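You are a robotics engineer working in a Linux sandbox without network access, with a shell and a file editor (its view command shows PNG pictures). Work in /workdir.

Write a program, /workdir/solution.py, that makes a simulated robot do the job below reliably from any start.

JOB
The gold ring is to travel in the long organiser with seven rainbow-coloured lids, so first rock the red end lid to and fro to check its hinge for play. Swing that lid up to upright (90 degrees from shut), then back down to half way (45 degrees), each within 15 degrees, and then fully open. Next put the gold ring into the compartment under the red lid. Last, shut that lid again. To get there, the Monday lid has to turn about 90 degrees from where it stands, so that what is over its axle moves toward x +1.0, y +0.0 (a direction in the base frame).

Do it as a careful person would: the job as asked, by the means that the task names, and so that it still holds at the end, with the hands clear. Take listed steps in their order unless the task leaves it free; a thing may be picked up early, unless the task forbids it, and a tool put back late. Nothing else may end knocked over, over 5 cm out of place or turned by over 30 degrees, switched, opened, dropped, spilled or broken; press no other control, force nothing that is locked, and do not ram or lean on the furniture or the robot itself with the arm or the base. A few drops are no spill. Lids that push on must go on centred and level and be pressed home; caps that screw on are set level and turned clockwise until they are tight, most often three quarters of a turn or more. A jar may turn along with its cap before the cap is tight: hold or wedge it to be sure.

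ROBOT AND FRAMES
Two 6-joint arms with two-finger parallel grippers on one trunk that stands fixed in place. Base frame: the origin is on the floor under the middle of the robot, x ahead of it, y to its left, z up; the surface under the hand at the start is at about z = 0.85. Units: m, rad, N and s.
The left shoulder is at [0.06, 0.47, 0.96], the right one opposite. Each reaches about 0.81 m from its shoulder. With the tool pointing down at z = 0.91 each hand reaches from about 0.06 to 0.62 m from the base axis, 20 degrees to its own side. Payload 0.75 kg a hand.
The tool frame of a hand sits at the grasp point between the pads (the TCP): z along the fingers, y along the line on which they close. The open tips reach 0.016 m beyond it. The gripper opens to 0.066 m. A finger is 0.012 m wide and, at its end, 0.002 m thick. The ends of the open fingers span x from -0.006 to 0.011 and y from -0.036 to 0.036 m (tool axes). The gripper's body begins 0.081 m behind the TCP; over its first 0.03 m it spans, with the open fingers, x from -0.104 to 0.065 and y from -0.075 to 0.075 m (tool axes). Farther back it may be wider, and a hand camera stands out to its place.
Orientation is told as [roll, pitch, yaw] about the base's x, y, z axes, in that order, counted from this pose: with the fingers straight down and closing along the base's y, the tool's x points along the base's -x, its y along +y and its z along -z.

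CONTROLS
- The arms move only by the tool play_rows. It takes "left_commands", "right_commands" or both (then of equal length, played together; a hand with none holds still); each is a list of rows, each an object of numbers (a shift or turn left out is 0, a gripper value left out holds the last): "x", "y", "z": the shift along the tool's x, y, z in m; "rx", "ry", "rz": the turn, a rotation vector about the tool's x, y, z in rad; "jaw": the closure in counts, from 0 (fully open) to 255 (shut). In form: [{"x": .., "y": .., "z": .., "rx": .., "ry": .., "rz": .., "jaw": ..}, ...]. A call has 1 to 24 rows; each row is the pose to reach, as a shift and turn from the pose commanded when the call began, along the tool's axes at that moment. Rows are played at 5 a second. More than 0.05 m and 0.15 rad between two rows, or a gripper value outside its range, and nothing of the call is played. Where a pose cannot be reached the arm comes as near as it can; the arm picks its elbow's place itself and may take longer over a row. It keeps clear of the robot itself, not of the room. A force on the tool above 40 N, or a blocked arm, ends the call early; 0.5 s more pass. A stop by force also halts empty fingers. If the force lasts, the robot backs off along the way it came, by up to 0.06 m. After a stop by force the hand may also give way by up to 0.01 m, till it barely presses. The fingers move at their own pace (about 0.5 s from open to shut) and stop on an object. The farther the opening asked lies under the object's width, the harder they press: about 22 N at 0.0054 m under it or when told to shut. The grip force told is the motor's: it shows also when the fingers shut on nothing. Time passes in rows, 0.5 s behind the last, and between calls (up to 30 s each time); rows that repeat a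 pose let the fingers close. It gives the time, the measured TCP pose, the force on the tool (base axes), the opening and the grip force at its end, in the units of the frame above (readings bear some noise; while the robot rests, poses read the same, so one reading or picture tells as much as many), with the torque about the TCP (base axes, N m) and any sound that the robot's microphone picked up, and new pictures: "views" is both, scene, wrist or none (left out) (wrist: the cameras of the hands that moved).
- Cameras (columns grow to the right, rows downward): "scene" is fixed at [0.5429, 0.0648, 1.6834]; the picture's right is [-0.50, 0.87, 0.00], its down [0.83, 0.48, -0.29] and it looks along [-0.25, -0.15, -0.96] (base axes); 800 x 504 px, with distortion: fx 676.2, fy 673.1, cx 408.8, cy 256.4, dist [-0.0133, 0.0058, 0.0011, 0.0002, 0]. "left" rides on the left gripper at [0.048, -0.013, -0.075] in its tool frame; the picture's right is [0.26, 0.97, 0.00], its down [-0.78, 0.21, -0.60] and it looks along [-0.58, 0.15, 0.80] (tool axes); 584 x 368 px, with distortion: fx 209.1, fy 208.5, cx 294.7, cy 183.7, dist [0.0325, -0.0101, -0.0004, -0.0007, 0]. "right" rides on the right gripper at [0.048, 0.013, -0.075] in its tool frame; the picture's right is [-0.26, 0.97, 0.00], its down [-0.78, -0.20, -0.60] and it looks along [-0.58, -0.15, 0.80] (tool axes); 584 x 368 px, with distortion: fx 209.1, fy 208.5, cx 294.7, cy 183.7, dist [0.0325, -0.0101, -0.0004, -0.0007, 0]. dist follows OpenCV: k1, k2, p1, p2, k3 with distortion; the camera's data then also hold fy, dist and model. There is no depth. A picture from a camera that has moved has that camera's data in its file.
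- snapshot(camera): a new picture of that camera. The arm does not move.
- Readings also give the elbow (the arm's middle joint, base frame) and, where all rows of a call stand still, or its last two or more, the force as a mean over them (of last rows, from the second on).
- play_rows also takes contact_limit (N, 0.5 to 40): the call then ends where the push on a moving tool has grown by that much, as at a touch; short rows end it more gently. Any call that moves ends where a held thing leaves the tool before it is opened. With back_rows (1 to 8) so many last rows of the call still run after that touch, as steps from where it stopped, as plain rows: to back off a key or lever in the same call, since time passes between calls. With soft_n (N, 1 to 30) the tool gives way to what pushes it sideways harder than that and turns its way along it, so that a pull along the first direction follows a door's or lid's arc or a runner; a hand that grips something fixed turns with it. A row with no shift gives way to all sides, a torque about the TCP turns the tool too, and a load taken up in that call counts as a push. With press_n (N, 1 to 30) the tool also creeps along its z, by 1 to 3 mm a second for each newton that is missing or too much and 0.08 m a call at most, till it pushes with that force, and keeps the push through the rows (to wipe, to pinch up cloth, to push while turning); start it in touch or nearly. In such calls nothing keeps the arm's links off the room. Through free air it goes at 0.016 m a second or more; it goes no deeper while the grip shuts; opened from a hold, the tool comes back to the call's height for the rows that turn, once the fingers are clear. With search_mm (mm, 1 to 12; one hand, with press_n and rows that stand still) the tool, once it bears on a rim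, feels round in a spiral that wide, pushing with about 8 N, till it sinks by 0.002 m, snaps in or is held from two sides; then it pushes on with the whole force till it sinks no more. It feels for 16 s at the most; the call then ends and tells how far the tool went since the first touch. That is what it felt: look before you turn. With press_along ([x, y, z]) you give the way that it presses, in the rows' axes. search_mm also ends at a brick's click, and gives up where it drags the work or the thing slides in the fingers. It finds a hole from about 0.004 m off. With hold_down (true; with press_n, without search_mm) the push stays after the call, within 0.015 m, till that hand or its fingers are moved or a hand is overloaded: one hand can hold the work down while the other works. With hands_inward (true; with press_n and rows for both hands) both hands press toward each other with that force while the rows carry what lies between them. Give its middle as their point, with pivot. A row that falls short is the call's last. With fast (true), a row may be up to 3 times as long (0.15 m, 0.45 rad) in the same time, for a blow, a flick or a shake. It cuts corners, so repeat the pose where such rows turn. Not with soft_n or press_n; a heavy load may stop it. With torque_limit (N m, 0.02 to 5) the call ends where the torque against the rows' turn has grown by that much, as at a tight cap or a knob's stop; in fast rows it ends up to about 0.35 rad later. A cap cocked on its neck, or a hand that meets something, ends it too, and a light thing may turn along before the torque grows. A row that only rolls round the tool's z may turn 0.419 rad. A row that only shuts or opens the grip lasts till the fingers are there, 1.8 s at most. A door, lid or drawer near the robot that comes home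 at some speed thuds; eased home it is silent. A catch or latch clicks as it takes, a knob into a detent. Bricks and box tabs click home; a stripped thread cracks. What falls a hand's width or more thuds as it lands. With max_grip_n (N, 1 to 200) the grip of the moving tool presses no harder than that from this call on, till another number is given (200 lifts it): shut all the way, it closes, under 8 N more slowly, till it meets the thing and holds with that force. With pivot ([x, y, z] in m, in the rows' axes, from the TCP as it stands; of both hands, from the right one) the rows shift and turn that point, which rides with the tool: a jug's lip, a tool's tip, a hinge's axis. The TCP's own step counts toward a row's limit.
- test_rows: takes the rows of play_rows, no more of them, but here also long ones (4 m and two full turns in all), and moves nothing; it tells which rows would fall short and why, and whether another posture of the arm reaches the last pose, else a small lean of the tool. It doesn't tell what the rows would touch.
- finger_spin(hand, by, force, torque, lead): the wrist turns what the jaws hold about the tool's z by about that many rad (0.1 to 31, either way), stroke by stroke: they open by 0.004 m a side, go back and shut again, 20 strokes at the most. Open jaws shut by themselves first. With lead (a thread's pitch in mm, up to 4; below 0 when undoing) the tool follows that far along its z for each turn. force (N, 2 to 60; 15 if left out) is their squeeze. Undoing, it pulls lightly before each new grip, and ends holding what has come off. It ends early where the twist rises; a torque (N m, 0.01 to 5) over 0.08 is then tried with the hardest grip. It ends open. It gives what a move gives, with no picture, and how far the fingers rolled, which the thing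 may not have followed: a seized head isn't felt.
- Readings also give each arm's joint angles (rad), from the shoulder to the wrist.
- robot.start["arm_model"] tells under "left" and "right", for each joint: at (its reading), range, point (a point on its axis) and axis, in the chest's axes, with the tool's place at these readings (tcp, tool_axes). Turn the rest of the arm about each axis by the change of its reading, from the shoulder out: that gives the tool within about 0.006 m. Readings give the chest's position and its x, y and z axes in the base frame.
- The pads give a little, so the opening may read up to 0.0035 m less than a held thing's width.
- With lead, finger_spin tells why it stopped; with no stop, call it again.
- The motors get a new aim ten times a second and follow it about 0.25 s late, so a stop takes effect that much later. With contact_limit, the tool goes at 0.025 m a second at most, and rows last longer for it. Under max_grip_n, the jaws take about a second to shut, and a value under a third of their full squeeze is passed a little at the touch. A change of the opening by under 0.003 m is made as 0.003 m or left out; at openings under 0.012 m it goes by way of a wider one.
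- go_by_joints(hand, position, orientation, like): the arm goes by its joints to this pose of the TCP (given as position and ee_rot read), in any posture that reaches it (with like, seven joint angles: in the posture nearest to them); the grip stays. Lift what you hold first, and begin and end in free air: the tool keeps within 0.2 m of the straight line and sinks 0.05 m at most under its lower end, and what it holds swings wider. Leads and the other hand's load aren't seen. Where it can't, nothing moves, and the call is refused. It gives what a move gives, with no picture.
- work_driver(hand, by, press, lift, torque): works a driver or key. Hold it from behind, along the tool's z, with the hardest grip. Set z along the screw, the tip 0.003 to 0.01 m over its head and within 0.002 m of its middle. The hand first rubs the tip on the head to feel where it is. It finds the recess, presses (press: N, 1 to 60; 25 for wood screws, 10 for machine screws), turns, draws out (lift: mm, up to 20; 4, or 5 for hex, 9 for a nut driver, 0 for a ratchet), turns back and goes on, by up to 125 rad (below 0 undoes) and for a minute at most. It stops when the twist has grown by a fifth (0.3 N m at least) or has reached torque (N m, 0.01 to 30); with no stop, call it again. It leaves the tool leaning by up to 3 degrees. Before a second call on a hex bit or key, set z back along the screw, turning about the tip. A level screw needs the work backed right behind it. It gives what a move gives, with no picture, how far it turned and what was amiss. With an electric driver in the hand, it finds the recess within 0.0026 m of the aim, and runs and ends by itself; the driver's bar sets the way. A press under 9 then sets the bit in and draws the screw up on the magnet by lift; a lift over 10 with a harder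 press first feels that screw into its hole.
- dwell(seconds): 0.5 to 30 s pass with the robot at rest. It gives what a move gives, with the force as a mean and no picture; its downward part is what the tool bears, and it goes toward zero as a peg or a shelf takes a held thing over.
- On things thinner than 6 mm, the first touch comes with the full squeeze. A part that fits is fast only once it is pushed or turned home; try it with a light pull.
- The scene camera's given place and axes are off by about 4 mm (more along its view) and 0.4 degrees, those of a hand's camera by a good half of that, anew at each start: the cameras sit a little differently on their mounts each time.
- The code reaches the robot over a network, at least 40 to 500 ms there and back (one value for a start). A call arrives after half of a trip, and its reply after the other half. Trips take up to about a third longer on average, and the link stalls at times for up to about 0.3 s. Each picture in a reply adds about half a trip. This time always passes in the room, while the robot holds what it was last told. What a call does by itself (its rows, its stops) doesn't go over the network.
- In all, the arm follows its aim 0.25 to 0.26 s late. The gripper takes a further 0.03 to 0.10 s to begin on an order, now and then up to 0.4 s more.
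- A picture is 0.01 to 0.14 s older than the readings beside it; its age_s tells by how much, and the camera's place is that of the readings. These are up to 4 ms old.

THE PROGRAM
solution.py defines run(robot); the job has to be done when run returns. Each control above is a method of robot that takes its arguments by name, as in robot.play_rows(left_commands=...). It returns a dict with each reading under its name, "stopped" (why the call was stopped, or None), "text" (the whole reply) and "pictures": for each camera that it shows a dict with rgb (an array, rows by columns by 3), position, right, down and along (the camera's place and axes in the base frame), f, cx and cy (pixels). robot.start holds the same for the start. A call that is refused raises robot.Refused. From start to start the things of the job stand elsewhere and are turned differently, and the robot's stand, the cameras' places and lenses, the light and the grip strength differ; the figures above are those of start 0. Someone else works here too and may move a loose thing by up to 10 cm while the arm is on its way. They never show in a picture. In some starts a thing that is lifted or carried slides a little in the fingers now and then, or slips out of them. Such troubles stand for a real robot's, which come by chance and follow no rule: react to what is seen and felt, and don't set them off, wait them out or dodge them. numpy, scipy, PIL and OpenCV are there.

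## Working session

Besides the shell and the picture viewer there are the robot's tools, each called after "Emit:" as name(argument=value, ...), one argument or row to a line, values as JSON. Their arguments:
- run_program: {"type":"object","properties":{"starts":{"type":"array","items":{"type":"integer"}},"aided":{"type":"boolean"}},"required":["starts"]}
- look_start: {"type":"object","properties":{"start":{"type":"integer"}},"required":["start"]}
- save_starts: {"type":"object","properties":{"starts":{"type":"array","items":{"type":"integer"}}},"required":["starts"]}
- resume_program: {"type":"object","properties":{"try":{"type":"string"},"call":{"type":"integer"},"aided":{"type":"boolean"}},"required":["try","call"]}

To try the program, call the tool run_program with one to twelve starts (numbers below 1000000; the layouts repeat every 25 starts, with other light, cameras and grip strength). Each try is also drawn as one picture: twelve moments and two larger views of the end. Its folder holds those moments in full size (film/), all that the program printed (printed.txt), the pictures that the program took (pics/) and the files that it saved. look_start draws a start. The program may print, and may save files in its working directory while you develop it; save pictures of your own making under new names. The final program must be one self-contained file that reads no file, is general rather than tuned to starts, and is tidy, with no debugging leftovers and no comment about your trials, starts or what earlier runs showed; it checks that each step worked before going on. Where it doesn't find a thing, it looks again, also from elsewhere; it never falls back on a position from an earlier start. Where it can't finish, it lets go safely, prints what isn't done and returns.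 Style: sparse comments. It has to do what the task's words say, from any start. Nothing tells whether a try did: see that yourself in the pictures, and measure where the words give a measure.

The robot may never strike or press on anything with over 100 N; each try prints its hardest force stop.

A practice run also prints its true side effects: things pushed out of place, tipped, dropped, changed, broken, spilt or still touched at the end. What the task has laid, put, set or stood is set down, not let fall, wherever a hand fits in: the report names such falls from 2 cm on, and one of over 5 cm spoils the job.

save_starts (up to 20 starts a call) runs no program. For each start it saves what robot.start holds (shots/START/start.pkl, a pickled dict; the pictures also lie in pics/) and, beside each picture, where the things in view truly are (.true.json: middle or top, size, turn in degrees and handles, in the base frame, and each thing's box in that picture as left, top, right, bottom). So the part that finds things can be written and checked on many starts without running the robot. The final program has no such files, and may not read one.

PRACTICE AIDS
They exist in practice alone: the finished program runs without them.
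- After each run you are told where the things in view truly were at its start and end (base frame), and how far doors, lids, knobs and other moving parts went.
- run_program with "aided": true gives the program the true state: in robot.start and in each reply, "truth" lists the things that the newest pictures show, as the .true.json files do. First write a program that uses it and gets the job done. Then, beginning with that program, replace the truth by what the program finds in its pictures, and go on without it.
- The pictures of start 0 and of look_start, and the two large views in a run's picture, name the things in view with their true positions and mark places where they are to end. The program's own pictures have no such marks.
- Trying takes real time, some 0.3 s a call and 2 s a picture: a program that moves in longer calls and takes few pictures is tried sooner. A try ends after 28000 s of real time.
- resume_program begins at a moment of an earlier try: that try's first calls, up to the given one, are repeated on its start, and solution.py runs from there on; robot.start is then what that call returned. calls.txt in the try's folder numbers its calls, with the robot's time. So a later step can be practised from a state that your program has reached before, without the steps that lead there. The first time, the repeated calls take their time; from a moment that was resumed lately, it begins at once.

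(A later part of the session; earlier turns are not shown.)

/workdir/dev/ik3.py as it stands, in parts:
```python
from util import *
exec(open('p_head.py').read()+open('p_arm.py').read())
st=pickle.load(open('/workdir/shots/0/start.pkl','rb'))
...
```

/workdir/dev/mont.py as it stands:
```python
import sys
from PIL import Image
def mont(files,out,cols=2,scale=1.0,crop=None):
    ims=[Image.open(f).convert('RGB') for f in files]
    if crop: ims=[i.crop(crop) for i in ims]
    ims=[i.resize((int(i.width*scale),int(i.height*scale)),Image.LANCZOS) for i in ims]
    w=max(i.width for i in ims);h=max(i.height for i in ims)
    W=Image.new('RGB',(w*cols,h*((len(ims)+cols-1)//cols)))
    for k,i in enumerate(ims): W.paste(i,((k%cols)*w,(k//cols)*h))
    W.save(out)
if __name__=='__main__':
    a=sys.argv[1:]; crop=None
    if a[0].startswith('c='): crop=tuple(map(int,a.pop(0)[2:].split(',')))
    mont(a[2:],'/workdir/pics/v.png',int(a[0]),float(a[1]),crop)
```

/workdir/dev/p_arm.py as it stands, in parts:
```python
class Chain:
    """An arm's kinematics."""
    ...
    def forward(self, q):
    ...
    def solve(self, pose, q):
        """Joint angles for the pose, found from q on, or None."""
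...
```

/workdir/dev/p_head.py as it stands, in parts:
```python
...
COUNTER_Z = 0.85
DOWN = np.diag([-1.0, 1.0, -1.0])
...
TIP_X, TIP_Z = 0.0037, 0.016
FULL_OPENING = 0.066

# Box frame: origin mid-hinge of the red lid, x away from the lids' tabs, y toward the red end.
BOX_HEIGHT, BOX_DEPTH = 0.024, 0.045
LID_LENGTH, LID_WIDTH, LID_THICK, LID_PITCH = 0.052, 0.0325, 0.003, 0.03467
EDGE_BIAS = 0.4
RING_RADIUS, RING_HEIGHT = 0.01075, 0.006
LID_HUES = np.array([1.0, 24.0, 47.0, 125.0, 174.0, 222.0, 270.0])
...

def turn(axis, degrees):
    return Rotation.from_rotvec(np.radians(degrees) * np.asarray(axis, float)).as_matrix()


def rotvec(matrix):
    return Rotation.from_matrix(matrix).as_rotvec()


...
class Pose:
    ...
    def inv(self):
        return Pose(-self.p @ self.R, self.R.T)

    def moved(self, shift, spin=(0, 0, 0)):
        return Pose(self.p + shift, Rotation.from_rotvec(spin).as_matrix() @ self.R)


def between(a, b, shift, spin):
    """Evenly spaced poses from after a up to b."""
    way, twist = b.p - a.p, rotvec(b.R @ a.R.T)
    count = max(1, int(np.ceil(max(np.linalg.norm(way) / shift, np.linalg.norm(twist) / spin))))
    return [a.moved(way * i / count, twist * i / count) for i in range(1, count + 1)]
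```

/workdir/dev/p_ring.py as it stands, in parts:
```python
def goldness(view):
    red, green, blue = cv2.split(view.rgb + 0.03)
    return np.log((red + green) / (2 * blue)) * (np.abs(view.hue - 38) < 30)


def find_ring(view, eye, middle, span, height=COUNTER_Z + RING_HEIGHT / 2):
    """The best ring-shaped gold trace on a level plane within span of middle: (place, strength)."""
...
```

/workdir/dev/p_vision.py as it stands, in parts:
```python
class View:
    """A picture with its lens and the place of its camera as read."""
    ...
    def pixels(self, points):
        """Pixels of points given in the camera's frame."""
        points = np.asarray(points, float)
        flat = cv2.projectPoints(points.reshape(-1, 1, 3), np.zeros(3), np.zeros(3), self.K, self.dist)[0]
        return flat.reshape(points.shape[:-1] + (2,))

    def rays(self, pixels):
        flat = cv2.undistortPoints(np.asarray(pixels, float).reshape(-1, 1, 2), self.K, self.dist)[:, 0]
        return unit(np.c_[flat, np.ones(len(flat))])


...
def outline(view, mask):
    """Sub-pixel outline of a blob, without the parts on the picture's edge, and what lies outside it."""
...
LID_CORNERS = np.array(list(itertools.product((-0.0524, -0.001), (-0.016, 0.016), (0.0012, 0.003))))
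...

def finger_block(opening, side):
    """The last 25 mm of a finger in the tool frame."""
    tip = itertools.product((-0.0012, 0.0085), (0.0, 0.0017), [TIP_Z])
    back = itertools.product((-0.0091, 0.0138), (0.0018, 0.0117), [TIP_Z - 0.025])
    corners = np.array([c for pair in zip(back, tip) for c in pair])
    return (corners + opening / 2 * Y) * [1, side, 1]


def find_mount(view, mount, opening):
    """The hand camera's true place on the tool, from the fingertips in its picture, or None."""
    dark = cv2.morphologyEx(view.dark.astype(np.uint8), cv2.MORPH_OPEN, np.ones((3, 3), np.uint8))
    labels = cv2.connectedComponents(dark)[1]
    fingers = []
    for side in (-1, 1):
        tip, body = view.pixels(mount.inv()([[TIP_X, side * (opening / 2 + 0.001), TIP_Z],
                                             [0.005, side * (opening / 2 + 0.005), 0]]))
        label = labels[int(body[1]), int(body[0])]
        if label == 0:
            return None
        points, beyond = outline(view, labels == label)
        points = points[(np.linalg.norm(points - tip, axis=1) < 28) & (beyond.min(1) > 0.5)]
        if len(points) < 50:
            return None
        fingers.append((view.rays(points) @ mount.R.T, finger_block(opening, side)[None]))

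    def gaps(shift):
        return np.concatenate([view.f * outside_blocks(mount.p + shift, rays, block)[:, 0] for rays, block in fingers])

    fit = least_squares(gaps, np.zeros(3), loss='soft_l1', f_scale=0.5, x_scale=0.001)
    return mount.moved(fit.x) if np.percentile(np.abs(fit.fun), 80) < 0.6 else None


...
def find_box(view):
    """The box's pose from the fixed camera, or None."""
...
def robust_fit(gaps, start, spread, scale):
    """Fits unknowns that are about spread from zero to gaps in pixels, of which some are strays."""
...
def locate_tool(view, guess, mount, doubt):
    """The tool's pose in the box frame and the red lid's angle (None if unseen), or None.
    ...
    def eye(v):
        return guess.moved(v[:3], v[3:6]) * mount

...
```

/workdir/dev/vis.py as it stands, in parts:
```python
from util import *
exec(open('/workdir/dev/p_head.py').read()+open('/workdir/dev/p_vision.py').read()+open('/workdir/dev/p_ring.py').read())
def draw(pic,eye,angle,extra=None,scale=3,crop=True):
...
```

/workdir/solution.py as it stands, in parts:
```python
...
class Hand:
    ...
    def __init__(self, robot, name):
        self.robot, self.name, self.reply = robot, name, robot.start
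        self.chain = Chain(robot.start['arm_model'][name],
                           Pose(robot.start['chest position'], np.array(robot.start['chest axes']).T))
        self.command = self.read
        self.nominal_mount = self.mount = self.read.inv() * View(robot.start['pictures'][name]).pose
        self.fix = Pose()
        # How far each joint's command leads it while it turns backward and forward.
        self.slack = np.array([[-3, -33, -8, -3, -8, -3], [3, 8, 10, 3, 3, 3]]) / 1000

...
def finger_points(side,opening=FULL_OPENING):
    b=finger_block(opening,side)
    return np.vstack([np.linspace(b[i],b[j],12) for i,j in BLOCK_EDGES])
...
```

```bash
cd /workdir/dev; python3 - <<'E'
h=open('p_head.py').read()
h=h.replace('''def rotvec(matrix):''','''def aim(heading, lean, roll):
    """Tool axes with the fingers leaning toward a heading; roll 0 puts the camera on the low side."""
    return turn(Z, heading) @ turn(Y, -lean) @ turn(Z, roll) @ DOWN


def rotvec(matrix):''')
h=h.replace('''def turn(axis''','''class Setback(Exception):
    """A step went wrong in a way that a fresh attempt may mend."""


def turn(axis''',1)
h=h.replace("FULL_OPENING = 0.066\n","TIP = np.array([TIP_X, 0, TIP_Z])\nFULL_OPENING = 0.066\n")
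open('p_head.py','w').write(h)
s=open('p_vision.py').read()
s=s.replace('''def finger_block(opening, side):
    """The last 25 mm of a finger in the tool frame."""''','''def finger_block(opening, side):
    """The corners of a finger's last 25 mm in the tool frame."""''')
s=s.replace('''def find_mount(''','''def finger_points(opening):
    """Points along both fingers' last 50 mm in the tool frame."""
    corners = np.vstack([finger_block(opening, side) for side in (-1, 1)])
    return np.linspace(corners[1::2], 2 * corners[::2] - corners[1::2], 40).reshape(-1, 3)


def find_mount(''')
open('p_vision.py','w').write(s)
E
cat > p_hand.py <<'E'
class Hand:
    """Moves an arm by the true pose of its tool, allowing for the joints' friction."""

    def __init__(self, robot, name):
        self.robot, self.name, self.reply, self.other = robot, name, robot.start, None
        self.side = 1 if name == 'left' else -1
        self.chain = Chain(robot.start['arm_model'][name],
                           Pose(robot.start['chest position'], np.array(robot.start['chest axes']).T))
        self.command = self.read
        self.given_mount = self.mount = self.read.inv() * View(robot.start['pictures'][name]).pose
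        self.fix = Pose()
        # How far each joint's command leads it while it turns backward and forward.
        self.slack = np.array([[-3, -33, -8, -3, -8, -3], [3, 8, 10, 3, 3, 3]]) / 1000

    @property
    def read(self):
        return Pose(self.reply[self.name + '_position'],
                    Rotation.from_euler('xyz', self.reply[self.name + '_ee_rot']).as_matrix() @ DOWN)

    @property
    def pose(self):
        return self.read * self.fix

    @property
    def opening(self):
        return self.reply[self.name + '_grip_width']

    @property
    def force(self):
        return np.array(self.reply[self.name + '_force'])

    def joints(self, pose, near=None):
        if near is None:
            near = np.array(self.reply[self.name + '_joint angles'])[self.chain.used]
        q = self.chain.solve(pose, near)
        if q is None:
            raise Setback(f'the {self.name} arm cannot reach')
        return q

    def bend(self, goal):
        """The elbow's angle at a goal, 0 if out of reach. Near full stretch, friction reads as a large force."""
        q = self.chain.rest
        for pose in between(self.chain.tool, goal, 0.1, 0.5):
            q = self.chain.solve(pose, q)
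            if q is None:
                return 0.0
        return q[2] if q[4] > 0.25 else 0.0

    def play(self, commands, jaw=None):
        poses = [pose for a, b in zip([self.command] + commands, commands) for pose in between(a, b, 0.045, 0.14)]
        for first in range(0, len(poses), 24):
            rows = []
            for pose in poses[first:first + 24]:
                step = self.command.inv() * pose
                rows.append(dict(zip(('x', 'y', 'z', 'rx', 'ry', 'rz'), np.r_[step.p, rotvec(step.R)].tolist())))
                if jaw is not None:
                    rows[-1]['jaw'] = jaw
            self.reply = self.other.reply = self.robot.play_rows(**{self.name + '_commands': rows})
            self.command = pose
            if self.reply['stopped']:
                self.command, self.other.command = self.read, self.other.read
                raise Setback(f'the {self.name} arm was stopped')

    def grip(self, opening):
        self.play([self.command] * 3, jaw=round(255 * (1 - opening / FULL_OPENING)))

    def move(self, *goals, step=0.02):
        path = [self.read]
        for goal in goals:
            path += between(path[-1], goal * self.fix.inv(), step, 6 * step)
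        q = self.joints(self.read)
        lead = self.joints(self.command) - q
        anchor, way, commands = q, np.zeros(6), []
        for pose in path[1:]:
            last, q = q, self.joints(pose, q)
            turning = np.abs(q - anchor) > 0.001
            way = np.where(turning, np.sign(q - anchor), way)
            anchor = np.where(turning, q, anchor)
            before, lead = lead, np.select([way < 0, way > 0], self.slack, lead)
            if np.abs(lead - before)[1] > 0.01:
                commands.append(self.chain.forward(last + lead)[0])
            commands.append(self.chain.forward(q + lead)[0])
        self.play(commands)
        return way

    def settle(self, goal, within=0.0012):
        """Goes to a pose in free air as exactly as the arm can, learning its slack."""
        for _ in range(4):
            way = self.move(goal)
            lead = self.joints(self.command) - self.joints(self.read)
            self.slack += 0.6 * (lead - self.slack) * np.array([way < 0, way > 0])
            if np.linalg.norm(self.pose.p - goal.p) < within:
                break

    def shove(self, rise, bias=np.zeros(3)):
        """Moves the command up or down against something, easing off any sideways force."""
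        self.play([self.command.moved(rise * Z + 0.0001 * (self.force + bias) * [1, 1, 0])])

    def park(self):
        self.move(self.pose.moved(max(0, COUNTER_Z + 0.12 - self.pose.p[2]) * Z - 0.02 * self.pose.R[:, 2]),
                  Pose([0.25, 0.29 * self.side, COUNTER_Z + 0.21], DOWN), step=0.035)

    def view(self):
        view = View(self.robot.snapshot(camera=self.name)['pictures'][self.name])
        view.read = view.pose * self.given_mount.inv()
        if self.mount is self.given_mount:
            self.mount = find_mount(view, self.mount, self.opening) or self.mount
        return view
E
cat >> p_ring.py <<'E'


RING_POINTS = np.array([[radius * np.cos(a), radius * np.sin(a), z] for a in np.linspace(0, 2 * np.pi, 48)
                        for radius, z in ((RING_RADIUS, 0), (RING_RADIUS - 0.0007, 0.0027), (RING_RADIUS - 0.0007, -0.0027))])


def sight_ring(view, eye, guess, spread):
    """The centre of a level ring near guess from its outline in a close picture, or None."""
    def model(centre):
        return view.pixels(eye.inv()(RING_POINTS + centre))

    mask = cv2.morphologyEx((goldness(view) > 0.3).astype(np.uint8), cv2.MORPH_CLOSE, np.ones((3, 3), np.uint8))
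    count, labels, stats, centres = cv2.connectedComponentsWithStats(mask)
    near_robot = cv2.dilate(cv2.morphologyEx(view.dark.astype(np.uint8), cv2.MORPH_OPEN, np.ones((5, 5), np.uint8)),
                            np.ones((7, 7), np.uint8))
    angles = np.linspace(0, 2 * np.pi, 32, endpoint=False)
    normals = np.c_[np.cos(angles), np.sin(angles)]
    best, least = None, 1.0
    for i in np.flatnonzero(stats[1:, cv2.CC_STAT_AREA] > 40) + 1:
        ray = view.rays(centres[i])[0] @ eye.R.T
        start = eye.p + ray * (guess[2] - eye.p[2]) / min(ray[2], -0.05) - guess
        if np.linalg.norm(start) > 3 * spread[0] + RING_RADIUS:
            continue
        hull = cv2.convexHull(cv2.findNonZero((labels == i).astype(np.uint8)))
        points, _ = outline(view, cv2.fillConvexPoly(np.zeros(mask.shape, np.uint8), hull, 1))
        if len(points) < 30:
            continue
        extremes = points[(points @ normals.T).argmax(0)]
        free = near_robot[extremes[:, 1].astype(int), extremes[:, 0].astype(int)] == 0
        if free.sum() < 14:
            continue

        def gaps(v):
            return ((extremes * normals).sum(1) - (model(guess + v) @ normals.T).max(0))[free]

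        v = robust_fit(gaps, robust_fit(gaps, start, spread, 3.0), spread, 0.7)
        misfit = np.percentile(np.abs(gaps(v)), 70) + 0.1 * (v[2] / spread[2]) ** 2
        if misfit < least:
            best, least = guess + v, misfit
            sight_ring.debug = misfit, extremes[free], model(best)
    return best
E
cat > p_job.py <<'E'
FIRST_LOOK, NEXT_LOOK = (0.012, 0.006, 4.0, 4.0), (0.005, 0.0015, 0.8, 2.0)
WELL = np.array([-BOX_DEPTH / 2, 0, 0])


class Job:
    def __init__(self, robot):
        self.robot = robot
        self.left, self.right = Hand(robot, 'left'), Hand(robot, 'right')
        self.left.other, self.right.other = self.right, self.left
        self.box, self.angle = None, 0.0

    def at(self, point, axes, part=TIP):
        """The tool's pose that puts a part of it at a point of the box frame."""
        return self.box * Pose(np.asarray(point) - axes @ part, axes)

    def scene(self):
        return View(self.robot.snapshot(camera='scene')['pictures']['scene'])

    def survey(self):
        for hand in (self.left, self.right):
            hand.park()
            hand.view()
        self.box = find_box(self.scene())
        if self.box is None:
            raise Setback('the organiser was not found')

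    def look(self, hand, doubt=NEXT_LOOK):
        """Corrects the places of the box and the tool from the hand's camera; tells whether that worked."""
        view = hand.view()
        found = locate_tool(view, self.box.inv() * view.read * hand.fix, hand.mount, doubt)
        if found is None:
            return False
        tool, angle = found
        if doubt is NEXT_LOOK:
            self.box.R = turn(Z, -np.degrees(rotvec((self.box * tool).R @ (view.read * hand.fix).R.T)[2])) @ self.box.R
        self.box.p[:2] -= ((self.box * tool).p - view.read.p)[:2]
        hand.fix = view.read.inv() * self.box * tool
        self.angle = self.angle if angle is None else angle
        self.lid_seen = angle is not None
        return True

    def watch(self, hand, point, axes, part=TIP, doubt=FIRST_LOOK):
        """Goes to a point from which the box shows and measures the lid, shifting the view if need be."""
        for shift in ((0, 0, 0), (-0.015, -0.015, 0.015), (0, -0.01, 0.04)):
            hand.move(self.at(np.add(point, shift), axes, part))
            if self.look(hand, doubt) and self.lid_seen:
                return
            doubt = FIRST_LOOK
        raise Setback('the red lid was not seen')

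    def press(self, hand, point, axes, force):
        """Presses on the lids with shut fingers; tells whether a catch clicked."""
        hand.grip(0)
        hand.settle(self.at(point + 0.009 * Z, axes), 0.002)
        hand.move(self.at(point - 0.003 * Z, axes), step=0.005)
        for _ in range(18):
            if 'click' in hand.reply['text'] or hand.force[2] > force:
                break
            hand.shove(-0.007)
        return 'click' in hand.reply['text']

    def unlatch(self):
        """The right hand holds the box down while a left fingertip lifts the red lid's tab."""
        holder, hook = self.right, self.left
        axes, spot = aim(90, 35, -90), np.array([-0.04, -2 * LID_PITCH, LID_THICK])
        self.watch(holder, spot + 0.05 * Z, axes)
        if self.angle > 38:
            return
        self.press(holder, spot, axes, 25)
        axes, nail = aim(-15, 63, -90), np.array([0.0085, -FULL_OPENING / 2, TIP_Z])
        hook.grip(FULL_OPENING)
        self.watch(hook, [-0.08, 0, 0.05], axes, nail)
        for point in ([-0.062, 0.002, 0], [-0.056, 0.002, -0.008]):
            hook.settle(self.at(point, axes, nail))
            self.look(hook)
        hook.move(self.at([-0.0455, 0.002, -0.008], axes, nail), step=0.003)
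        for _ in range(26):
            hook.shove(0.005, 3 * X)
            if self.box.inv()(hook.pose(nail))[2] > 0.01:
                break
        hook.move(self.at([-0.031, 0.002, 0.033], axes, nail), step=0.005)
        self.watch(hook, [-0.07, 0.005, 0.035], axes, nail, NEXT_LOOK)
        holder.move(holder.pose.moved(0.05 * Z), step=0.01)
        hook.park()
        if self.angle < 38:
            raise Setback('the red lid did not come open')

    def touch(self, axes, angle, side, gap=0.0):
        """The pose at which the shut fingers meet the lid's underside (side 1) or top (side -1) at an angle."""
        lid = turn(Y, angle)
        spot = np.array([-0.034, -0.005, 0])
        points = (finger_points(0) - TIP) @ axes.T @ lid + spot
        heights = points[(points[:, 0] > -LID_LENGTH) & (np.abs(points[:, 1]) < LID_WIDTH / 2), 2]
        spot[2] = -heights.max() - gap if side > 0 else LID_THICK - heights.min() + gap
        return self.at(lid @ spot, axes)

    def swing(self, target, low, high):
        """The right fingers nudge the lid from its side until it stands between low and high degrees."""
        hand, axes, post = self.right, aim(57, 52, -90), [-0.03, -0.05, 0.045]
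        hand.grip(0)
        self.watch(hand, post, axes)
        aside = -0.028 * self.box.R[:, 1]
        for _ in range(3):
            if low <= self.angle <= high:
                return
            side = 1 if target > self.angle else -1
            start, end = self.touch(axes, self.angle, side, 0.007), self.touch(axes, target, side, 0.007)
            hand.settle(start.moved(aside), 0.003)
            hand.settle(start, 0.003)
            hand.move(*[self.touch(axes, a, side) for a in np.linspace(self.angle, target, 7)], step=0.004)
            hand.move(end, end.moved(aside), step=0.008)
            self.watch(hand, post, axes, doubt=NEXT_LOOK)
        if not low <= self.angle <= high:
            raise Setback(f'the red lid stands at {self.angle:.0f} degrees')

    def clearance(self, pose, opening):
        """The least distance of the gripper from the box and its lid."""
        body = list(itertools.product(np.linspace(-0.104, 0.065, 6), np.linspace(-0.04, 0.04, 5), (-0.081, -0.111)))
        points = (self.box.inv() * pose)(np.vstack([finger_points(opening), body]))
        blocks = ((points, [-LID_LENGTH, -6.5 * LID_PITCH, -1], [0, 0.0185, LID_THICK]),
                  (points @ turn(Y, self.angle), LID_CORNERS[0], LID_CORNERS[-1]))
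        return min(np.linalg.norm(p - p.clip(low, high), axis=1).min() for p, low, high in blocks)

    def carry_axes(self, hand, heading, lean):
        """Level jaws, with the camera on the side from which it sees the row of lids."""
        return aim(-hand.side * heading, lean, 180 if hand is self.left else 0)

    def plan_ring(self, ring):
        """The hand and its axes for taking the ring and for setting it down in the compartment."""
        plans = []
        for hand in (self.left, self.right):
            puts = [(lean, axes, hand.bend(self.at(WELL, axes))) for lean in (15, 25, 35, 40)
                    for axes in [self.carry_axes(hand, 85 - 0.3 * lean, lean)]]
            put_lean, put, bend = max(puts, key=lambda p: min(p[2], 1.15) - 0.004 * p[0])
            for lean, heading in itertools.product(range(max(put_lean - 20, 5), put_lean + 1, 10), range(15, 121, 15)):
                take = self.carry_axes(hand, heading, lean)
                pose = Pose(ring - take @ TIP - RING_HEIGHT / 2 * Z, take)
                room = self.clearance(pose, RING_OPENING)
                score = (min(hand.bend(pose), 1.15) + min(bend, 1.15) + 40 * min(room, 0.012)
                         - 0.004 * lean - 0.001 * abs(heading - 65) + 0.1 * (hand is self.left))
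                plans.append((score, hand, take, put))
        return max(plans, key=lambda plan: plan[0])[1:]

    def take_ring(self, hand, ring, axes):
        """Takes the ring by its outside; gives its centre in the tool frame."""
        sole = min(finger_points(0)[:8] @ axes[2]) - (axes @ TIP)[2]
        grasp = TIP + axes.T @ ((sole + RING_HEIGHT / 2) * Z - RING_SETBACK * (axes[:, 2] * [1, 1, 0]))

        def over(height):
            return Pose(ring - axes @ grasp + height * Z, axes)

        hand.move(hand.pose.moved(0.03 * Z), over(0.09), over(0.06))
        hand.grip(RING_OPENING)
        for height, doubt in ((0.03, 0.02), (0.012, 0.006), (-0.003, 0.004)):
            view = hand.view()
            seen = sight_ring(view, view.read * hand.fix * hand.mount, ring, np.array([doubt, doubt, doubt / 3]))
            if seen is None:
                raise Setback('the ring is not where it was')
            ring = seen
            if height > 0:
                hand.settle(over(height))
        hand.move(over(height), step=0.004)
        hand.view()
        hand.grip(0)
        hand.move(hand.pose.moved(0.036 * Z), step=0.008)
        self.check_grip(hand)
        return grasp

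    def check_grip(self, hand):
        if not 0.015 < hand.opening < 0.024:
            raise Setback('the ring is not in the fingers')

    def put_ring(self, hand, grasp, axes):
        post = WELL + ([0, 0.02, 0.02] if hand is self.left else [0, -0.07, 0.02])
        if self.box.inv()(hand.pose(grasp))[0] > -0.03:
            hand.move(self.at([-0.04, 0.05, 0.018], axes, grasp))
        self.watch(hand, post, axes, grasp)
        self.check_grip(hand)
        hand.settle(self.at(WELL + 0.012 * Z, axes, grasp))
        self.look(hand)
        hand.settle(self.at(WELL + 0.010 * Z, axes, grasp))
        self.check_grip(hand)
        hand.move(self.at(WELL - 0.007 * Z, axes, grasp), step=0.004)
        hand.view()
        hand.grip(2 * RING_RADIUS + 0.004)
        hand.move(self.at(WELL + 0.02 * Z, axes, grasp), step=0.006)
        hand.grip(FULL_OPENING)
        self.watch(hand, WELL + ([0, 0, 0.04] if hand is self.left else [0, 0.0, 0.07]), axes, doubt=NEXT_LOOK)

    def stow_ring(self):
        self.right.park()
        view = self.scene()
        ring, strength = find_ring(view, view.pose, self.box.p, 0.35)
        hand, take, put = self.plan_ring(ring)
        self.put_ring(hand, self.take_ring(hand, ring, take), put)
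        self.closer = hand, put

    def shut(self):
        hand, axes = self.closer
        pad = max((np.array([TIP_X, side * FULL_OPENING / 2, TIP_Z]) for side in (-1, 1)), key=lambda p: (axes @ p)[0])
        arc = [turn(Y, a) @ [-0.036, 0, 0.006] + max(0, -0.018 * np.cos(np.radians(a))) * X for a in np.linspace(self.angle, 6, 12)]
        hand.move(self.at(arc[0] + [0.012, 0, 0.035], axes, pad), self.at(arc[0] + [0.012, 0, 0.003], axes, pad), step=0.01)
        hand.move(*[self.at(point, axes, pad) for point in arc], step=0.005)
        hand.move(hand.pose.moved(0.02 * Z))
        self.watch(hand, WELL + ([0, 0.01, 0.04] if hand is self.left else [0, -0.06, 0.04]), axes, doubt=NEXT_LOOK)
        clicked = self.press(hand, np.array([-0.04, 0, LID_THICK]), axes, 34)
        hand.move(hand.pose.moved(0.03 * Z), step=0.008)
        self.watch(hand, WELL + ([0, 0.01, 0.04] if hand is self.left else [0, -0.06, 0.04]), axes, doubt=NEXT_LOOK)
        hand.park()


def run(robot):
    job = Job(robot)
    job.survey()
    job.unlatch()
    job.swing(88, 82, 99)
    job.swing(46, 37, 53)
    job.swing(120, 114, 130)
    job.stow_ring()
    job.shut()
E
sed -i 's/^RING_RADIUS, RING_HEIGHT = 0.01075, 0.006/RING_RADIUS, RING_HEIGHT, RING_OPENING, RING_SETBACK = 0.01075, 0.006, 0.038, 0.004/' p_head.py
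cat > x_debug.py <<'E'
import pickle, sys, traceback
np.set_printoptions(precision=1, suppress=True, linewidth=200)
_LOG=open('log.txt','w'); _PICS=[]; _S={'n':0,'snap':None}
def _log(*a): print('[%d]'%_S['n'],*a,file=_LOG,flush=True)
def _truth(r,name):
    for x in r.get('truth') or []:
        if x['name']==name: return x
def _tr():
    r=_S['snap']; t=_truth(r,'Monday lid'); o=_truth(r,'weekly pill organiser'); g=_truth(r,'gold ring')
    return 'T '+' '.join(str(x) for x in (t and t['now'], t and t['pivot'], o and (o['yaw'],o['tilt']), g and (g['centre'],g['tilt'])) if x is not None) if r.get('truth') else ''
class _Robot:
    def __init__(s,r): s.r=r; s.start=r.start; s.Refused=r.Refused
    def snapshot(s,**k):
        _S['n']+=1; _S['snap']=r=s.r.snapshot(**k); return r
    def play_rows(s,**k):
        _S['n']+=1; r=s.r.play_rows(**k)
        for l in r['text'].split('\n'):
            if not l.startswith(('left','right','time','chest')) and l.strip(): _log('  said',l[:160])
        return r
    def __getattr__(s,n): return getattr(s.r,n)
def _wrap(owner,name,after=None,before=None):
    f=owner[name] if isinstance(owner,dict) else getattr(owner,name)
    def g(*a,**k):
        if before: before(*a,**k)
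        r=f(*a,**k)
        if after: after(r,*a,**k)
        return r
    g.raw=f
    if isinstance(owner,dict): owner[name]=g
    else: setattr(owner,name,g)
def _pic():
    return next(iter(_S['snap']['pictures'].values()))
def _loc(r,view,guess,mount,doubt):
    _PICS.append(dict(n=_S['n'],kind='box',pic=_pic(),guess=(guess.p,guess.R),mount=(mount.p,mount.R),doubt=doubt,res=r and ((r[0].p,r[0].R),r[1]),truth=_S['snap'].get('truth')))
    if r is None: _log('look FAILED',_tr())
    else: _log('look d',(r[0].p-guess.p)*1e3,np.degrees(rotvec(r[0].R@guess.R.T)),'ang',r[1] and round(r[1],1),'good %.2f'%getattr(locate_tool,'debug',[0])[0],_tr())
def _sight(r,view,eye,guess,spread,*a):
    _PICS.append(dict(n=_S['n'],kind='ring',pic=_pic(),eye=(eye.p,eye.R),guess=guess,spread=spread,res=r,truth=_S['snap'].get('truth')))
    _log('ring',None if r is None else (r*1e3,'d',(r-guess)*1e3,round(getattr(sight_ring,'debug',[0])[0],2)),_tr())
_wrap(globals(),'locate_tool',_loc); _wrap(globals(),'sight_ring',_sight)
_wrap(globals(),'find_ring',lambda r,*a,**k:_log('find_ring',r and (r[0]*1e3,round(float(r[1]),2)),_tr()))
def _mv(r,h,*g,**k):
    _log('  ',h.name[0],'move err',(h.pose.p-g[-1].p)*1e3,'F',h.force,'el %.2f'%h.reply[h.name+'_joint angles'][3])
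_wrap(Hand,'move',_mv)
_wrap(Hand,'shove',lambda r,h,*a:_log('  ',h.name[0],'shove',h.pose.p*1e3,'F',h.force))
_wrap(Hand,'grip',lambda r,h,o:_log('  ',h.name[0],'grip %.1f -> %.1f'%(o*1e3,h.opening*1e3)))
for _n in ('survey','unlatch','swing','take_ring','put_ring','shut','press'):
    _wrap(Job,_n,before=lambda j,*a,_n=_n,**k:_log('==',_n,[x.name if isinstance(x,Hand) else x for x in a if isinstance(x,(int,float,Hand))]))
_run=run
def run(robot):
    try: _run(_Robot(robot))
    except Exception as e:
        _log(traceback.format_exc()); print('EXC',repr(e))
    finally: pickle.dump(_PICS,open('looks.pkl','wb'))
E
cat > build.sh <<'E'
#!/bin/bash
cd /workdir/dev; cat p_head.py p_vision.py > ../solution.py; for f in p_ring.py p_arm.py p_hand.py p_job.py "$@"; do python3 - "$f" <<'P'
import sys
a=open('/workdir/solution.py').read().rstrip('\n'); b=open(sys.argv[1]).read().strip('\n')
open('/workdir/solution.py','w').write(a+'\n\n\n'+b+'\n')
P
done; python3 -m py_compile ../solution.py
E
chmod +x build.sh; ./build.sh x_debug.py; cat > lg.sh <<'E'
#!/bin/bash
# lg.sh RUN [grep -v pattern]
grep -v -E "${2:-move err|shove}" /workdir/runs/$1*/log.txt | cut -c1-${3:-190}
E
chmod +x lg.sh
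```

```text
(no output)
```

Emit:
run_program(
  starts=[0],
  aided=true,
)

```text
start 0: the program ran to its end; ended at 177 s after 119 calls; force stops 0; side effects: none; picture: runs/018_start0/film.png
truly, at the start (base frame, m): Monday lid middle [0.477, -0.036, 0.876], turned to -0.0 degrees (shut 0.0, open 120.0); gold ring middle [0.465, 0.117, 0.853], turned 36.0 degrees; Monday compartment top [0.48, -0.036, 0.853], turned -90.0 degrees; Wednesday lid middle [0.477, -0.105, 0.876], turned to -0.0 degrees (shut 0.0, open 120.0); Tuesday lid middle [0.477, -0.071, 0.876], turned to -0.0 degrees (shut 0.0, open 120.0); Thursday lid middle [0.477, -0.14, 0.876], turned to -0.0 degrees (shut 0.0, open 120.0); Friday lid middle [0.477, -0.175, 0.876], turned to -0.0 degrees (shut 0.0, open 120.0); weekly pill organiser middle [0.48, -0.14, 0.862], turned -90.0 degrees; Saturday lid middle [0.477, -0.209, 0.876], turned to -0.0 degrees (shut 0.0, open 120.0); Sunday lid middle [0.477, -0.244, 0.876], turned to -0.0 degrees (shut 0.0, open 120.0); travel bottle cap middle [0.61, 0.18, 0.968], turned -80.0 degrees; mixing cup middle [0.6, 0.07, 0.885], turned -90.0 degrees; travel bottle middle [0.61, 0.18, 0.911], turned -80.0 degrees; hand wash bottle pump middle [0.715, 0.08, 1.009], slid to -0.0 (shut 0.0, open 0.012)
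truly, at the end (base frame, m): Monday lid middle [0.489, -0.023, 0.876], turned to -0.0 degrees (shut 0.0, open 120.0); Monday compartment top [0.492, -0.023, 0.853], turned -91.0 degrees; Sunday lid middle [0.484, -0.231, 0.876], turned to -0.0 degrees (shut 0.0, open 120.0); Saturday lid middle [0.484, -0.196, 0.876], turned to -0.0 degrees (shut 0.0, open 120.0); Friday lid middle [0.485, -0.162, 0.876], turned to -0.0 degrees (shut 0.0, open 120.0); Thursday lid middle [0.486, -0.127, 0.876], turned to -0.0 degrees (shut 0.0, open 120.0); weekly pill organiser middle [0.489, -0.127, 0.862], turned -91.0 degrees; Wednesday lid middle [0.487, -0.093, 0.876], turned to -0.0 degrees (shut 0.0, open 120.0); Tuesday lid middle [0.488, -0.058, 0.876], turned to -0.0 degrees (shut 0.0, open 120.0); travel bottle middle [0.61, 0.18, 0.911], turned -80.0 degrees; sponge middle [0.62, -0.36, 0.866]
truly, parts that move: Monday lid turns from 0 (shut) to 120 (open) degrees: -0 at the start, -0 to 120 on the way, -0 at the end; Wednesday lid turns from 0 (shut) to 120 (open) degrees: -0 at the start, -0 to -0 on the way, -0 at the end; Tuesday lid turns from 0 (shut) to 120 (open) degrees: -0 at the start, -0 to -0 on the way, -0 at the end; Thursday lid turns from 0 (shut) to 120 (open) degrees: -0 at the start, -0 to -0 on the way, -0 at the end; Friday lid turns from 0 (shut) to 120 (open) degrees: -0 at the start, -0 to -0 on the way, -0 at the end; Saturday lid turns from 0 (shut) to 120 (open) degrees: -0 at the start, -0 to -0 on the way, -0 at the end; Sunday lid turns from 0 (shut) to 120 (open) degrees: -0 at the start, -0 to -0 on the way, -0 at the end; hand wash bottle pump slides from 0 (shut) to 12 (open) mm: -0 at the start, -0 to -0 on the way, -0 at the end
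```

```bash
cd /workdir; dev/lg.sh 018 'shove'
```

```text
[0] == survey []
[1]    l move err [-2.   0.8  3.7] F [ 8.8 -8.9  6.8] el 1.91
[3]    r move err [-2.6 -2.5  5.2] F [6.9 7.1 7.4] el 1.91
[5] == unlatch []
[6]    r move err [ 0.2 -1.3  0.1] F [-13.4  -7.9  -0.1] el 1.43
[7] look d [ 3.  -5.5 -2.3] [-1.4  3.7 -4.7] ang -0.1 good 0.92 T -0.0 [0.503, -0.036, 0.874] (-90.0, 0) ([0.465, 0.117, 0.853], 0)
[7] == press ['right', 25]
[8]    r grip 0.0 -> 0.0
[9]    r move err [-0.7 -0.3 -0.7] F [3.7 0.1 6.4] el 1.50
[10]    r move err [0.8 1.8 4.9] F [ 3.7 -0.3  9.9] el 1.51
[15]    l grip 66.0 -> 66.0
[16]    l move err [-2.3  0.7  1.5] F [-8.6 17.5  2.2] el 1.32
[17] look d [-10.8  -9.3   2. ] [ 4.3 -1.6 -2. ] ang 0.4 good 0.80 T -0.0 [0.511, -0.028, 0.874] (-90.0, 0) ([0.465, 0.117, 0.853], 0)
[18]    l move err [-1.5  1.   1.9] F [ 0.6 -3.6  5.5] el 1.36
[19]    l move err [-0.2  1.4 -1.4] F [-7.1 15.9  3.2] el 1.36
[20]    l move err [ 0.6  0.8 -0. ] F [-7.6 17.8  2.9] el 1.35
[21] look d [ 0.  -0.7 -0.3] [0.1 0.3 0.1] ang 0.3 good 0.68 T -0.0 [0.511, -0.027, 0.874] (-90.0, 0) ([0.465, 0.117, 0.853], 0)
[22]    l move err [-0.1  0.1 -0.9] F [-9.2 15.7  4.3] el 1.34
[23] look d [-0.3  0.  -0. ] [ 0.1  0.2 -0. ] ang 0.5 good 0.69 T -0.0 [0.511, -0.027, 0.874] (-90.0, 0) ([0.465, 0.117, 0.853], 0)
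[24]    l move err [-2.9 -2.6 -3.1] F [-12.7  16.6   4.4] el 1.31
[37]    l move err [ 0.5 -2.  -1.2] F [-10.6  17.7   3.5] el 1.23
[38]    l move err [ 1.6 -1.8 -0.3] F [  9.2 -19.2  -5.1] el 1.36
[39] look d [-0.3 -0.7  0.7] [-0.1 -0.1  0. ] ang 53.2 good 0.69 T 52.1 [0.512, -0.027, 0.874] (-91.0, 0) ([0.465, 0.117, 0.853], 0)
[40]    r move err [1.2 1.4 0.9] F [-1.3 -1.1 -8.8] el 1.45
[41]    l move err [0.6 1.  4.4] F [ 7.4 -9.5  3.4] el 1.91
[41] == swing [88, 82, 99]
[42]    r grip 0.0 -> 0.0
[43]    r move err [-0.5 -0.5  1.6] F [13.3  9.1 -5.2] el 1.78
[44] look d [3.  4.9 0. ] [-0.2  0.5  1.1] ang 52.2 good 0.85 T 52.1 [0.512, -0.026, 0.874] (-91.0, 0) ([0.465, 0.117, 0.853], 0)
[45]    r move err [-2.5 -2.   0.1] F [ 2.6 -0.6  3.6] el 1.83
[46]    r move err [-1.7 -1.5 -1.4] F [-9.3 -6.9  5.9] el 1.82
[47]    r move err [-0.2  0.1  1.6] F [ -9.  -10.2   5. ] el 1.73
[48]    r move err [ 1.3  0.2 -2. ] F [-13.5  -8.3   2.9] el 1.60
[49]    r move err [-0.4  1.5  4.6] F [12.9 10.2 -6. ] el 1.72
[50]    r move err [0.7 0.6 6.6] F [11.2 11.3 -5.1] el 1.81
[51] look d [-0.5 -0.5  0.4] [ 0.3 -0.2 -0.1] ang 90.8 good 0.94 T 90.6 [0.513, -0.026, 0.874] (-91.0, 0) ([0.465, 0.117, 0.853], 0)
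[51] == swing [46, 37, 53]
[52]    r grip 0.0 -> 0.0
[53]    r move err [ 0.2  0.3 -2.3] F [-10.8  -7.2   2.9] el 1.81
[54] look d [ 0.1 -0.5 -0.1] [0.2 0.2 0.1] ang 90.9 good 0.90 T 90.6 [0.513, -0.026, 0.874] (-91.0, 0) ([0.465, 0.117, 0.853], 0)
[55]    r move err [ 1.1  0.2 -4.1] F [-14.3  -7.7   2.8] el 1.53
[56]    r move err [ 1.4 -0.3  1. ] F [15.6  8.1 -5.9] el 1.53
[57]    r move err [-0.5 -0.7 -0. ] F [-12.2  -9.5   3.5] el 1.45
[58]    r move err [1.  0.7 4.5] F [14.5  8.5 -5.8] el 1.62
[59]    r move err [1.1 1.9 4.3] F [12.2 11.5 -6. ] el 1.68
[60]    r move err [1.4 0.5 4.7] F [12.3  9.5 -4.7] el 1.80
[61] look d [ 0.9 -0.6 -0.1] [-0.1 -0.2 -0.3] ang 49.4 good 0.94 T 49.1 [0.511, -0.025, 0.874] (-90.0, 0) ([0.465, 0.117, 0.853], 0)
[61] == swing [120, 114, 130]
[62]    r grip 0.0 -> 0.0
[63]    r move err [-2.2 -0.6 -1.9] F [-1.6 -1.4  1.8] el 1.81
[64] look d [0.1 0.2 0.4] [-0.6 -0.2 -0.2] ang 49.1 good 0.92 T 49.1 [0.511, -0.025, 0.874] (-90.0, 0) ([0.465, 0.117, 0.853], 0)
[65]    r move err [-0.3 -0.3 -0.9] F [-0.3 -2.   4. ] el 1.81
[66]    r move err [ 0.3 -0.3 -0.3] F [-9.2 -9.4  4.8] el 1.73
[67]    r move err [-0.6  0.3  0.6] F [-13.6  -8.1   2.9] el 1.53
[68]    r move err [0.4 0.8 4.5] F [13.2 10.9 -6.4] el 1.62
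[69]    r move err [2.3 1.6 6.1] F [12.6  7.8 -5.1] el 1.80
[70] look d [-2.4 -0.5  0.1] [0.1 0.  0.6] ang 118.7 good 0.94 T 120.0 [0.514, -0.024, 0.874] (-91.0, 0) ([0.465, 0.117, 0.853], 0)
[71]    r move err [ 2.9 -0.5  9.5] F [9.1 6.9 5.6] el 1.90
[72] find_ring (array([469.3, 114.5, 853. ]), 0.26) T 120.0 [0.514, -0.024, 0.874] (-91.0, 0) ([0.465, 0.117, 0.853], 0)
[72] == take_ring ['left']
[73]    l move err [ 0.9 -1.  -0.7] F [ 1.9 -1.8  6.7] el 1.41
[74]    l grip 38.0 -> 37.9
[75] ring (array([464.2, 115.6, 860.3]), 'd', array([-5.1,  1. ,  7.3]), np.float64(0.72)) T 120.0 [0.514, -0.024, 0.874] (-91.0, 0) ([0.465, 0.117, 0.853], 0)
[76]    l move err [ 0.6  2.1 -0. ] F [ 1.6 -1.7  5.8] el 1.48
[77]    l move err [-1.1  0.5 -2.2] F [-14.9  11.7  -1.7] el 1.48
[78]    l move err [-0.1 -0.  -0.9] F [-14.1  12.1   0. ] el 1.47
[79] ring (array([463.7, 115.8, 860.5]), 'd', array([-0.5,  0.3,  0.2]), np.float64(0.24)) T 120.0 [0.514, -0.024, 0.874] (-91.0, 0) ([0.465, 0.117, 0.853], 0)
[80]    l move err [0.5 0.8 2.2] F [ 2.1 -1.9  5.3] el 1.50
[81]    l move err [-0.7 -0.9  0.2] F [ 3.1 -1.3  6.6] el 1.50
[82] ring (array([463.9, 115.9, 860.5]), 'd', array([ 0.2,  0.1, -0. ]), np.float64(0.2)) T 120.0 [0.514, -0.024, 0.874] (-91.0, 0) ([0.465, 0.117, 0.853], 0)
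[83]    l move err [-1.3 -2.  -1.9] F [-2.7  4.3  3.9] el 1.52
[85]    l grip 0.0 -> 20.8
[86]    l move err [1.8 0.8 0.3] F [ -0.7  -0.1 -10.9] el 1.47
[86] == put_ring ['left']
[87]    l move err [ 0.3 -1.1 -5.5] F [-17.5  14.1   1. ] el 1.18
[88] look d [ 2.4 -3.7 -0.8] [-0.1  0.9  0.6] ang 121.4 good 0.70 T 120.0 [0.514, -0.024, 0.874] (-91.0, 0) ([0.493, -0.01, 0.886], 20)
[89]    l move err [-1.6 -1.4 -6.7] F [-14.5  14.    1.7] el 1.13
[90]    l move err [ 0.4 -1.3 -2.5] F [ 13.9 -13.2  -5. ] el 1.14
[91]    l move err [-0.   0.4 -1.7] F [-0.6 -0.2 -8.7] el 1.14
[92]    l move err [ 0.5  0.7 -1.2] F [ 4.8 -5.9 -7. ] el 1.14
[93] look d [-0.3 -0.5 -0.3] [-0.1 -0.3  0. ] ang 121.0 good 0.75 T 120.0 [0.514, -0.024, 0.874] (-91.0, 0) ([0.49, -0.023, 0.883], 17)
[94]    l move err [ 0.3 -0.2  2.1] F [ 7.3 -6.2 -8.3] el 1.14
[95]    l move err [ 0.5  0.6 -5.2] F [-17.2  13.8   0.9] el 1.14
[96]    l move err [ 0.3  0.1 -1.7] F [ 13.  -12.3  -4.9] el 1.13
[97]    l move err [ 0.4 -0.6  1.3] F [ 14.4 -12.3  -5.5] el 1.13
[98]    l move err [-0.4 -1.1  5.6] F [ 3.5 -3.6  7.1] el 1.15
[100]    l grip 25.5 -> 26.0
[101]    l move err [ 0.4 -1.1  3.9] F [-0.7  1.2 -9.6] el 1.11
[102]    l grip 66.0 -> 65.8
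[103]    l move err [ 0.3 -0.3  5.1] F [-0.6 -0.3 -9. ] el 1.10
[104] look d [-1.2 -0.5  1. ] [ 0.2 -0.3  0.4] ang 121.3 good 0.82 T 120.0 [0.515, -0.024, 0.874] (-92.0, 0) ([0.497, -0.024, 0.856], 0)
[104] == shut []
[105]    l move err [1.5 0.9 1.3] F [ 4.6 -3.9  5.8] el 0.82
[107]    l move err [-0.6 -0.9  4. ] F [ 2.9 -1.9  6.4] el 1.31
[108]    l move err [-1.9 -1.2  4. ] F [-1.4 -0.1 -9. ] el 1.29
[109]    l move err [ 1.7 -0.6  0.8] F [-18.4  14.7  -1. ] el 1.13
[110] look d [ 0.1 -0.1  0.4] [ 0.1 -0.3  0. ] ang 12.4 good 0.74 T 5.8 [0.515, -0.024, 0.874] (-91.0, 0) ([0.497, -0.024, 0.856], 0)
[110] == press ['left', 34]
[111]    l grip 0.0 -> 0.0
[112]    l move err [ 1.6 -2.7  2.7] F [ 2.8 -2.6  6.7] el 1.20
[113]    l move err [-0.3  0.3  0.9] F [ 18.1 -17.8  -2.9] el 1.23
[114]   said heard: click
[114]    l move err [ 0.4 -0.4  9.2] F [ 6.  -5.2 12.1] el 1.25
[115]    l move err [0.4 0.3 3.4] F [ 0.9 -1.1 -8.3] el 1.22
[116]    l move err [ 2.1 -1.6  4.5] F [-18.   15.5  -0.9] el 1.13
[117] look d [-1.   1.2 -0.1] [-0.2 -0.2  0.1] ang -2.6 good 0.81 T -0.0 [0.515, -0.024, 0.874] (-91.0, 0) ([0.497, -0.025, 0.856], 0)
[119]    l move err [-2.9  3.3  2. ] F [ 9.  -8.2  4.4] el 1.92
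```

View /workdir/runs/018_start0/film.png

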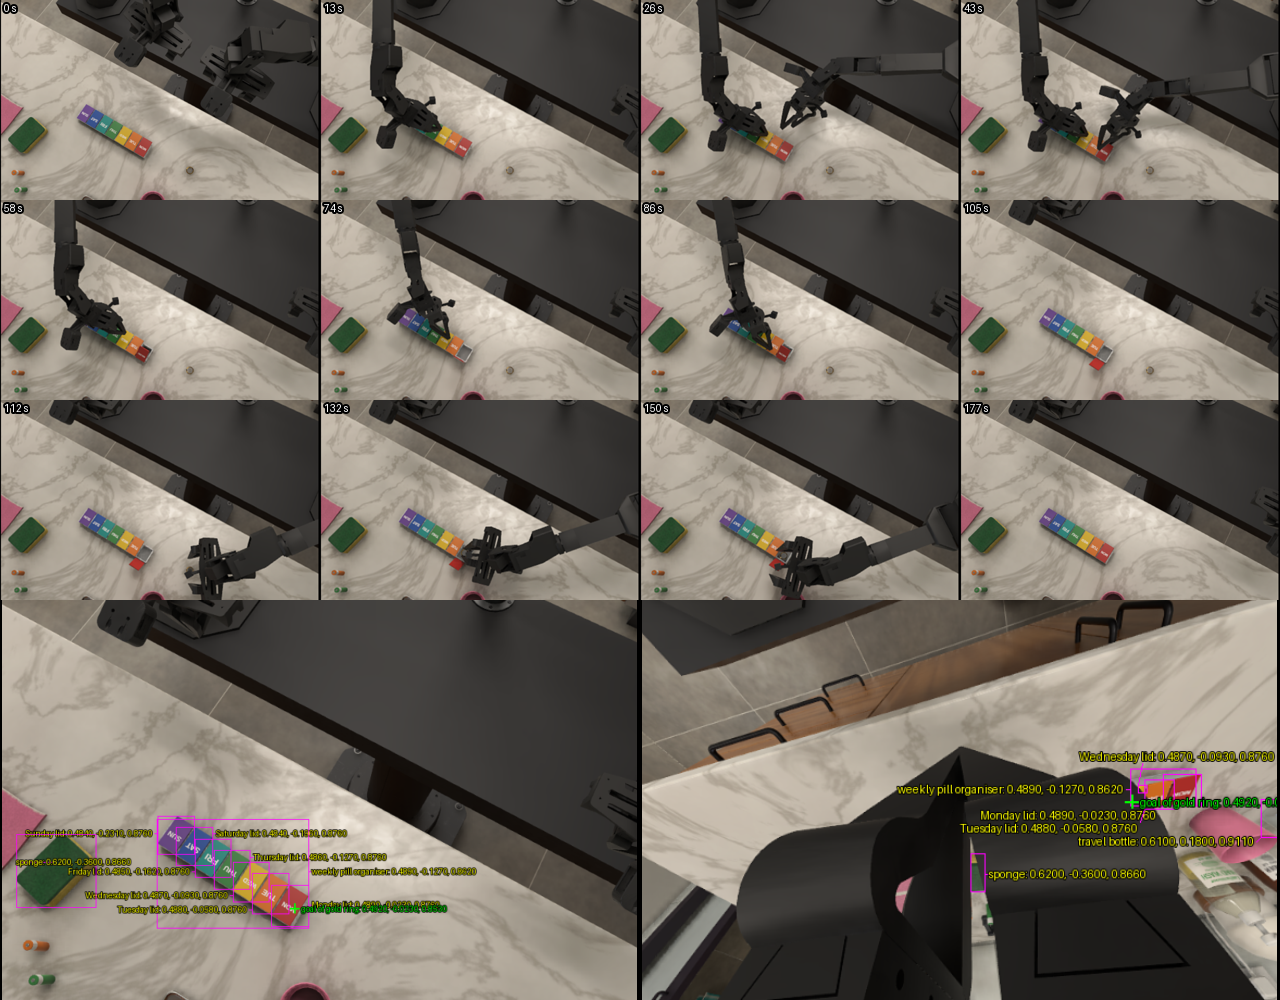

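```bash
cd /workdir/runs/018_start0/pics; ls *left.png *right.png | tr '\n' ' '; python3 /workdir/dev/mont.py 3 0.9 051_right.png 075_left.png 082_left.png 084_left.png 088_left.png 093_left.png 099_left.png 104_left.png 110_left.png
```

```text
000_left.png 000_right.png 002_left.png 005_right.png 008_right.png 021_left.png 025_left.png 028_left.png 047_left.png 053_right.png 062_right.png 066_right.png 075_right.png 078_right.png 086_right.png 093_left.png 097_left.png 101_left.png 103_left.png 108_left.png 114_left.png 121_left.png 126_left.png 134_left.png 142_left.png Traceback (most recent call last):
  File "/workdir/dev/mont.py", line 14, in <module>
    mont(a[2:],'/workdir/pics/v.png',int(a[0]),float(a[1]),crop)
    ~~~~^^^^^^^^^^^^^^^^^^^^^^^^^^^^^^^^^^^^^^^^^^^^^^^^^^^^^^^^
  File "/workdir/dev/mont.py", line 4, in mont
    ims=[Image.open(f).convert('RGB') for f in files]
         ~~~~~~~~~~^^^
    fp = builtins.open(filename, "rb")
FileNotFoundError: [Errno 2] No such file or directory: '051_right.png'
```

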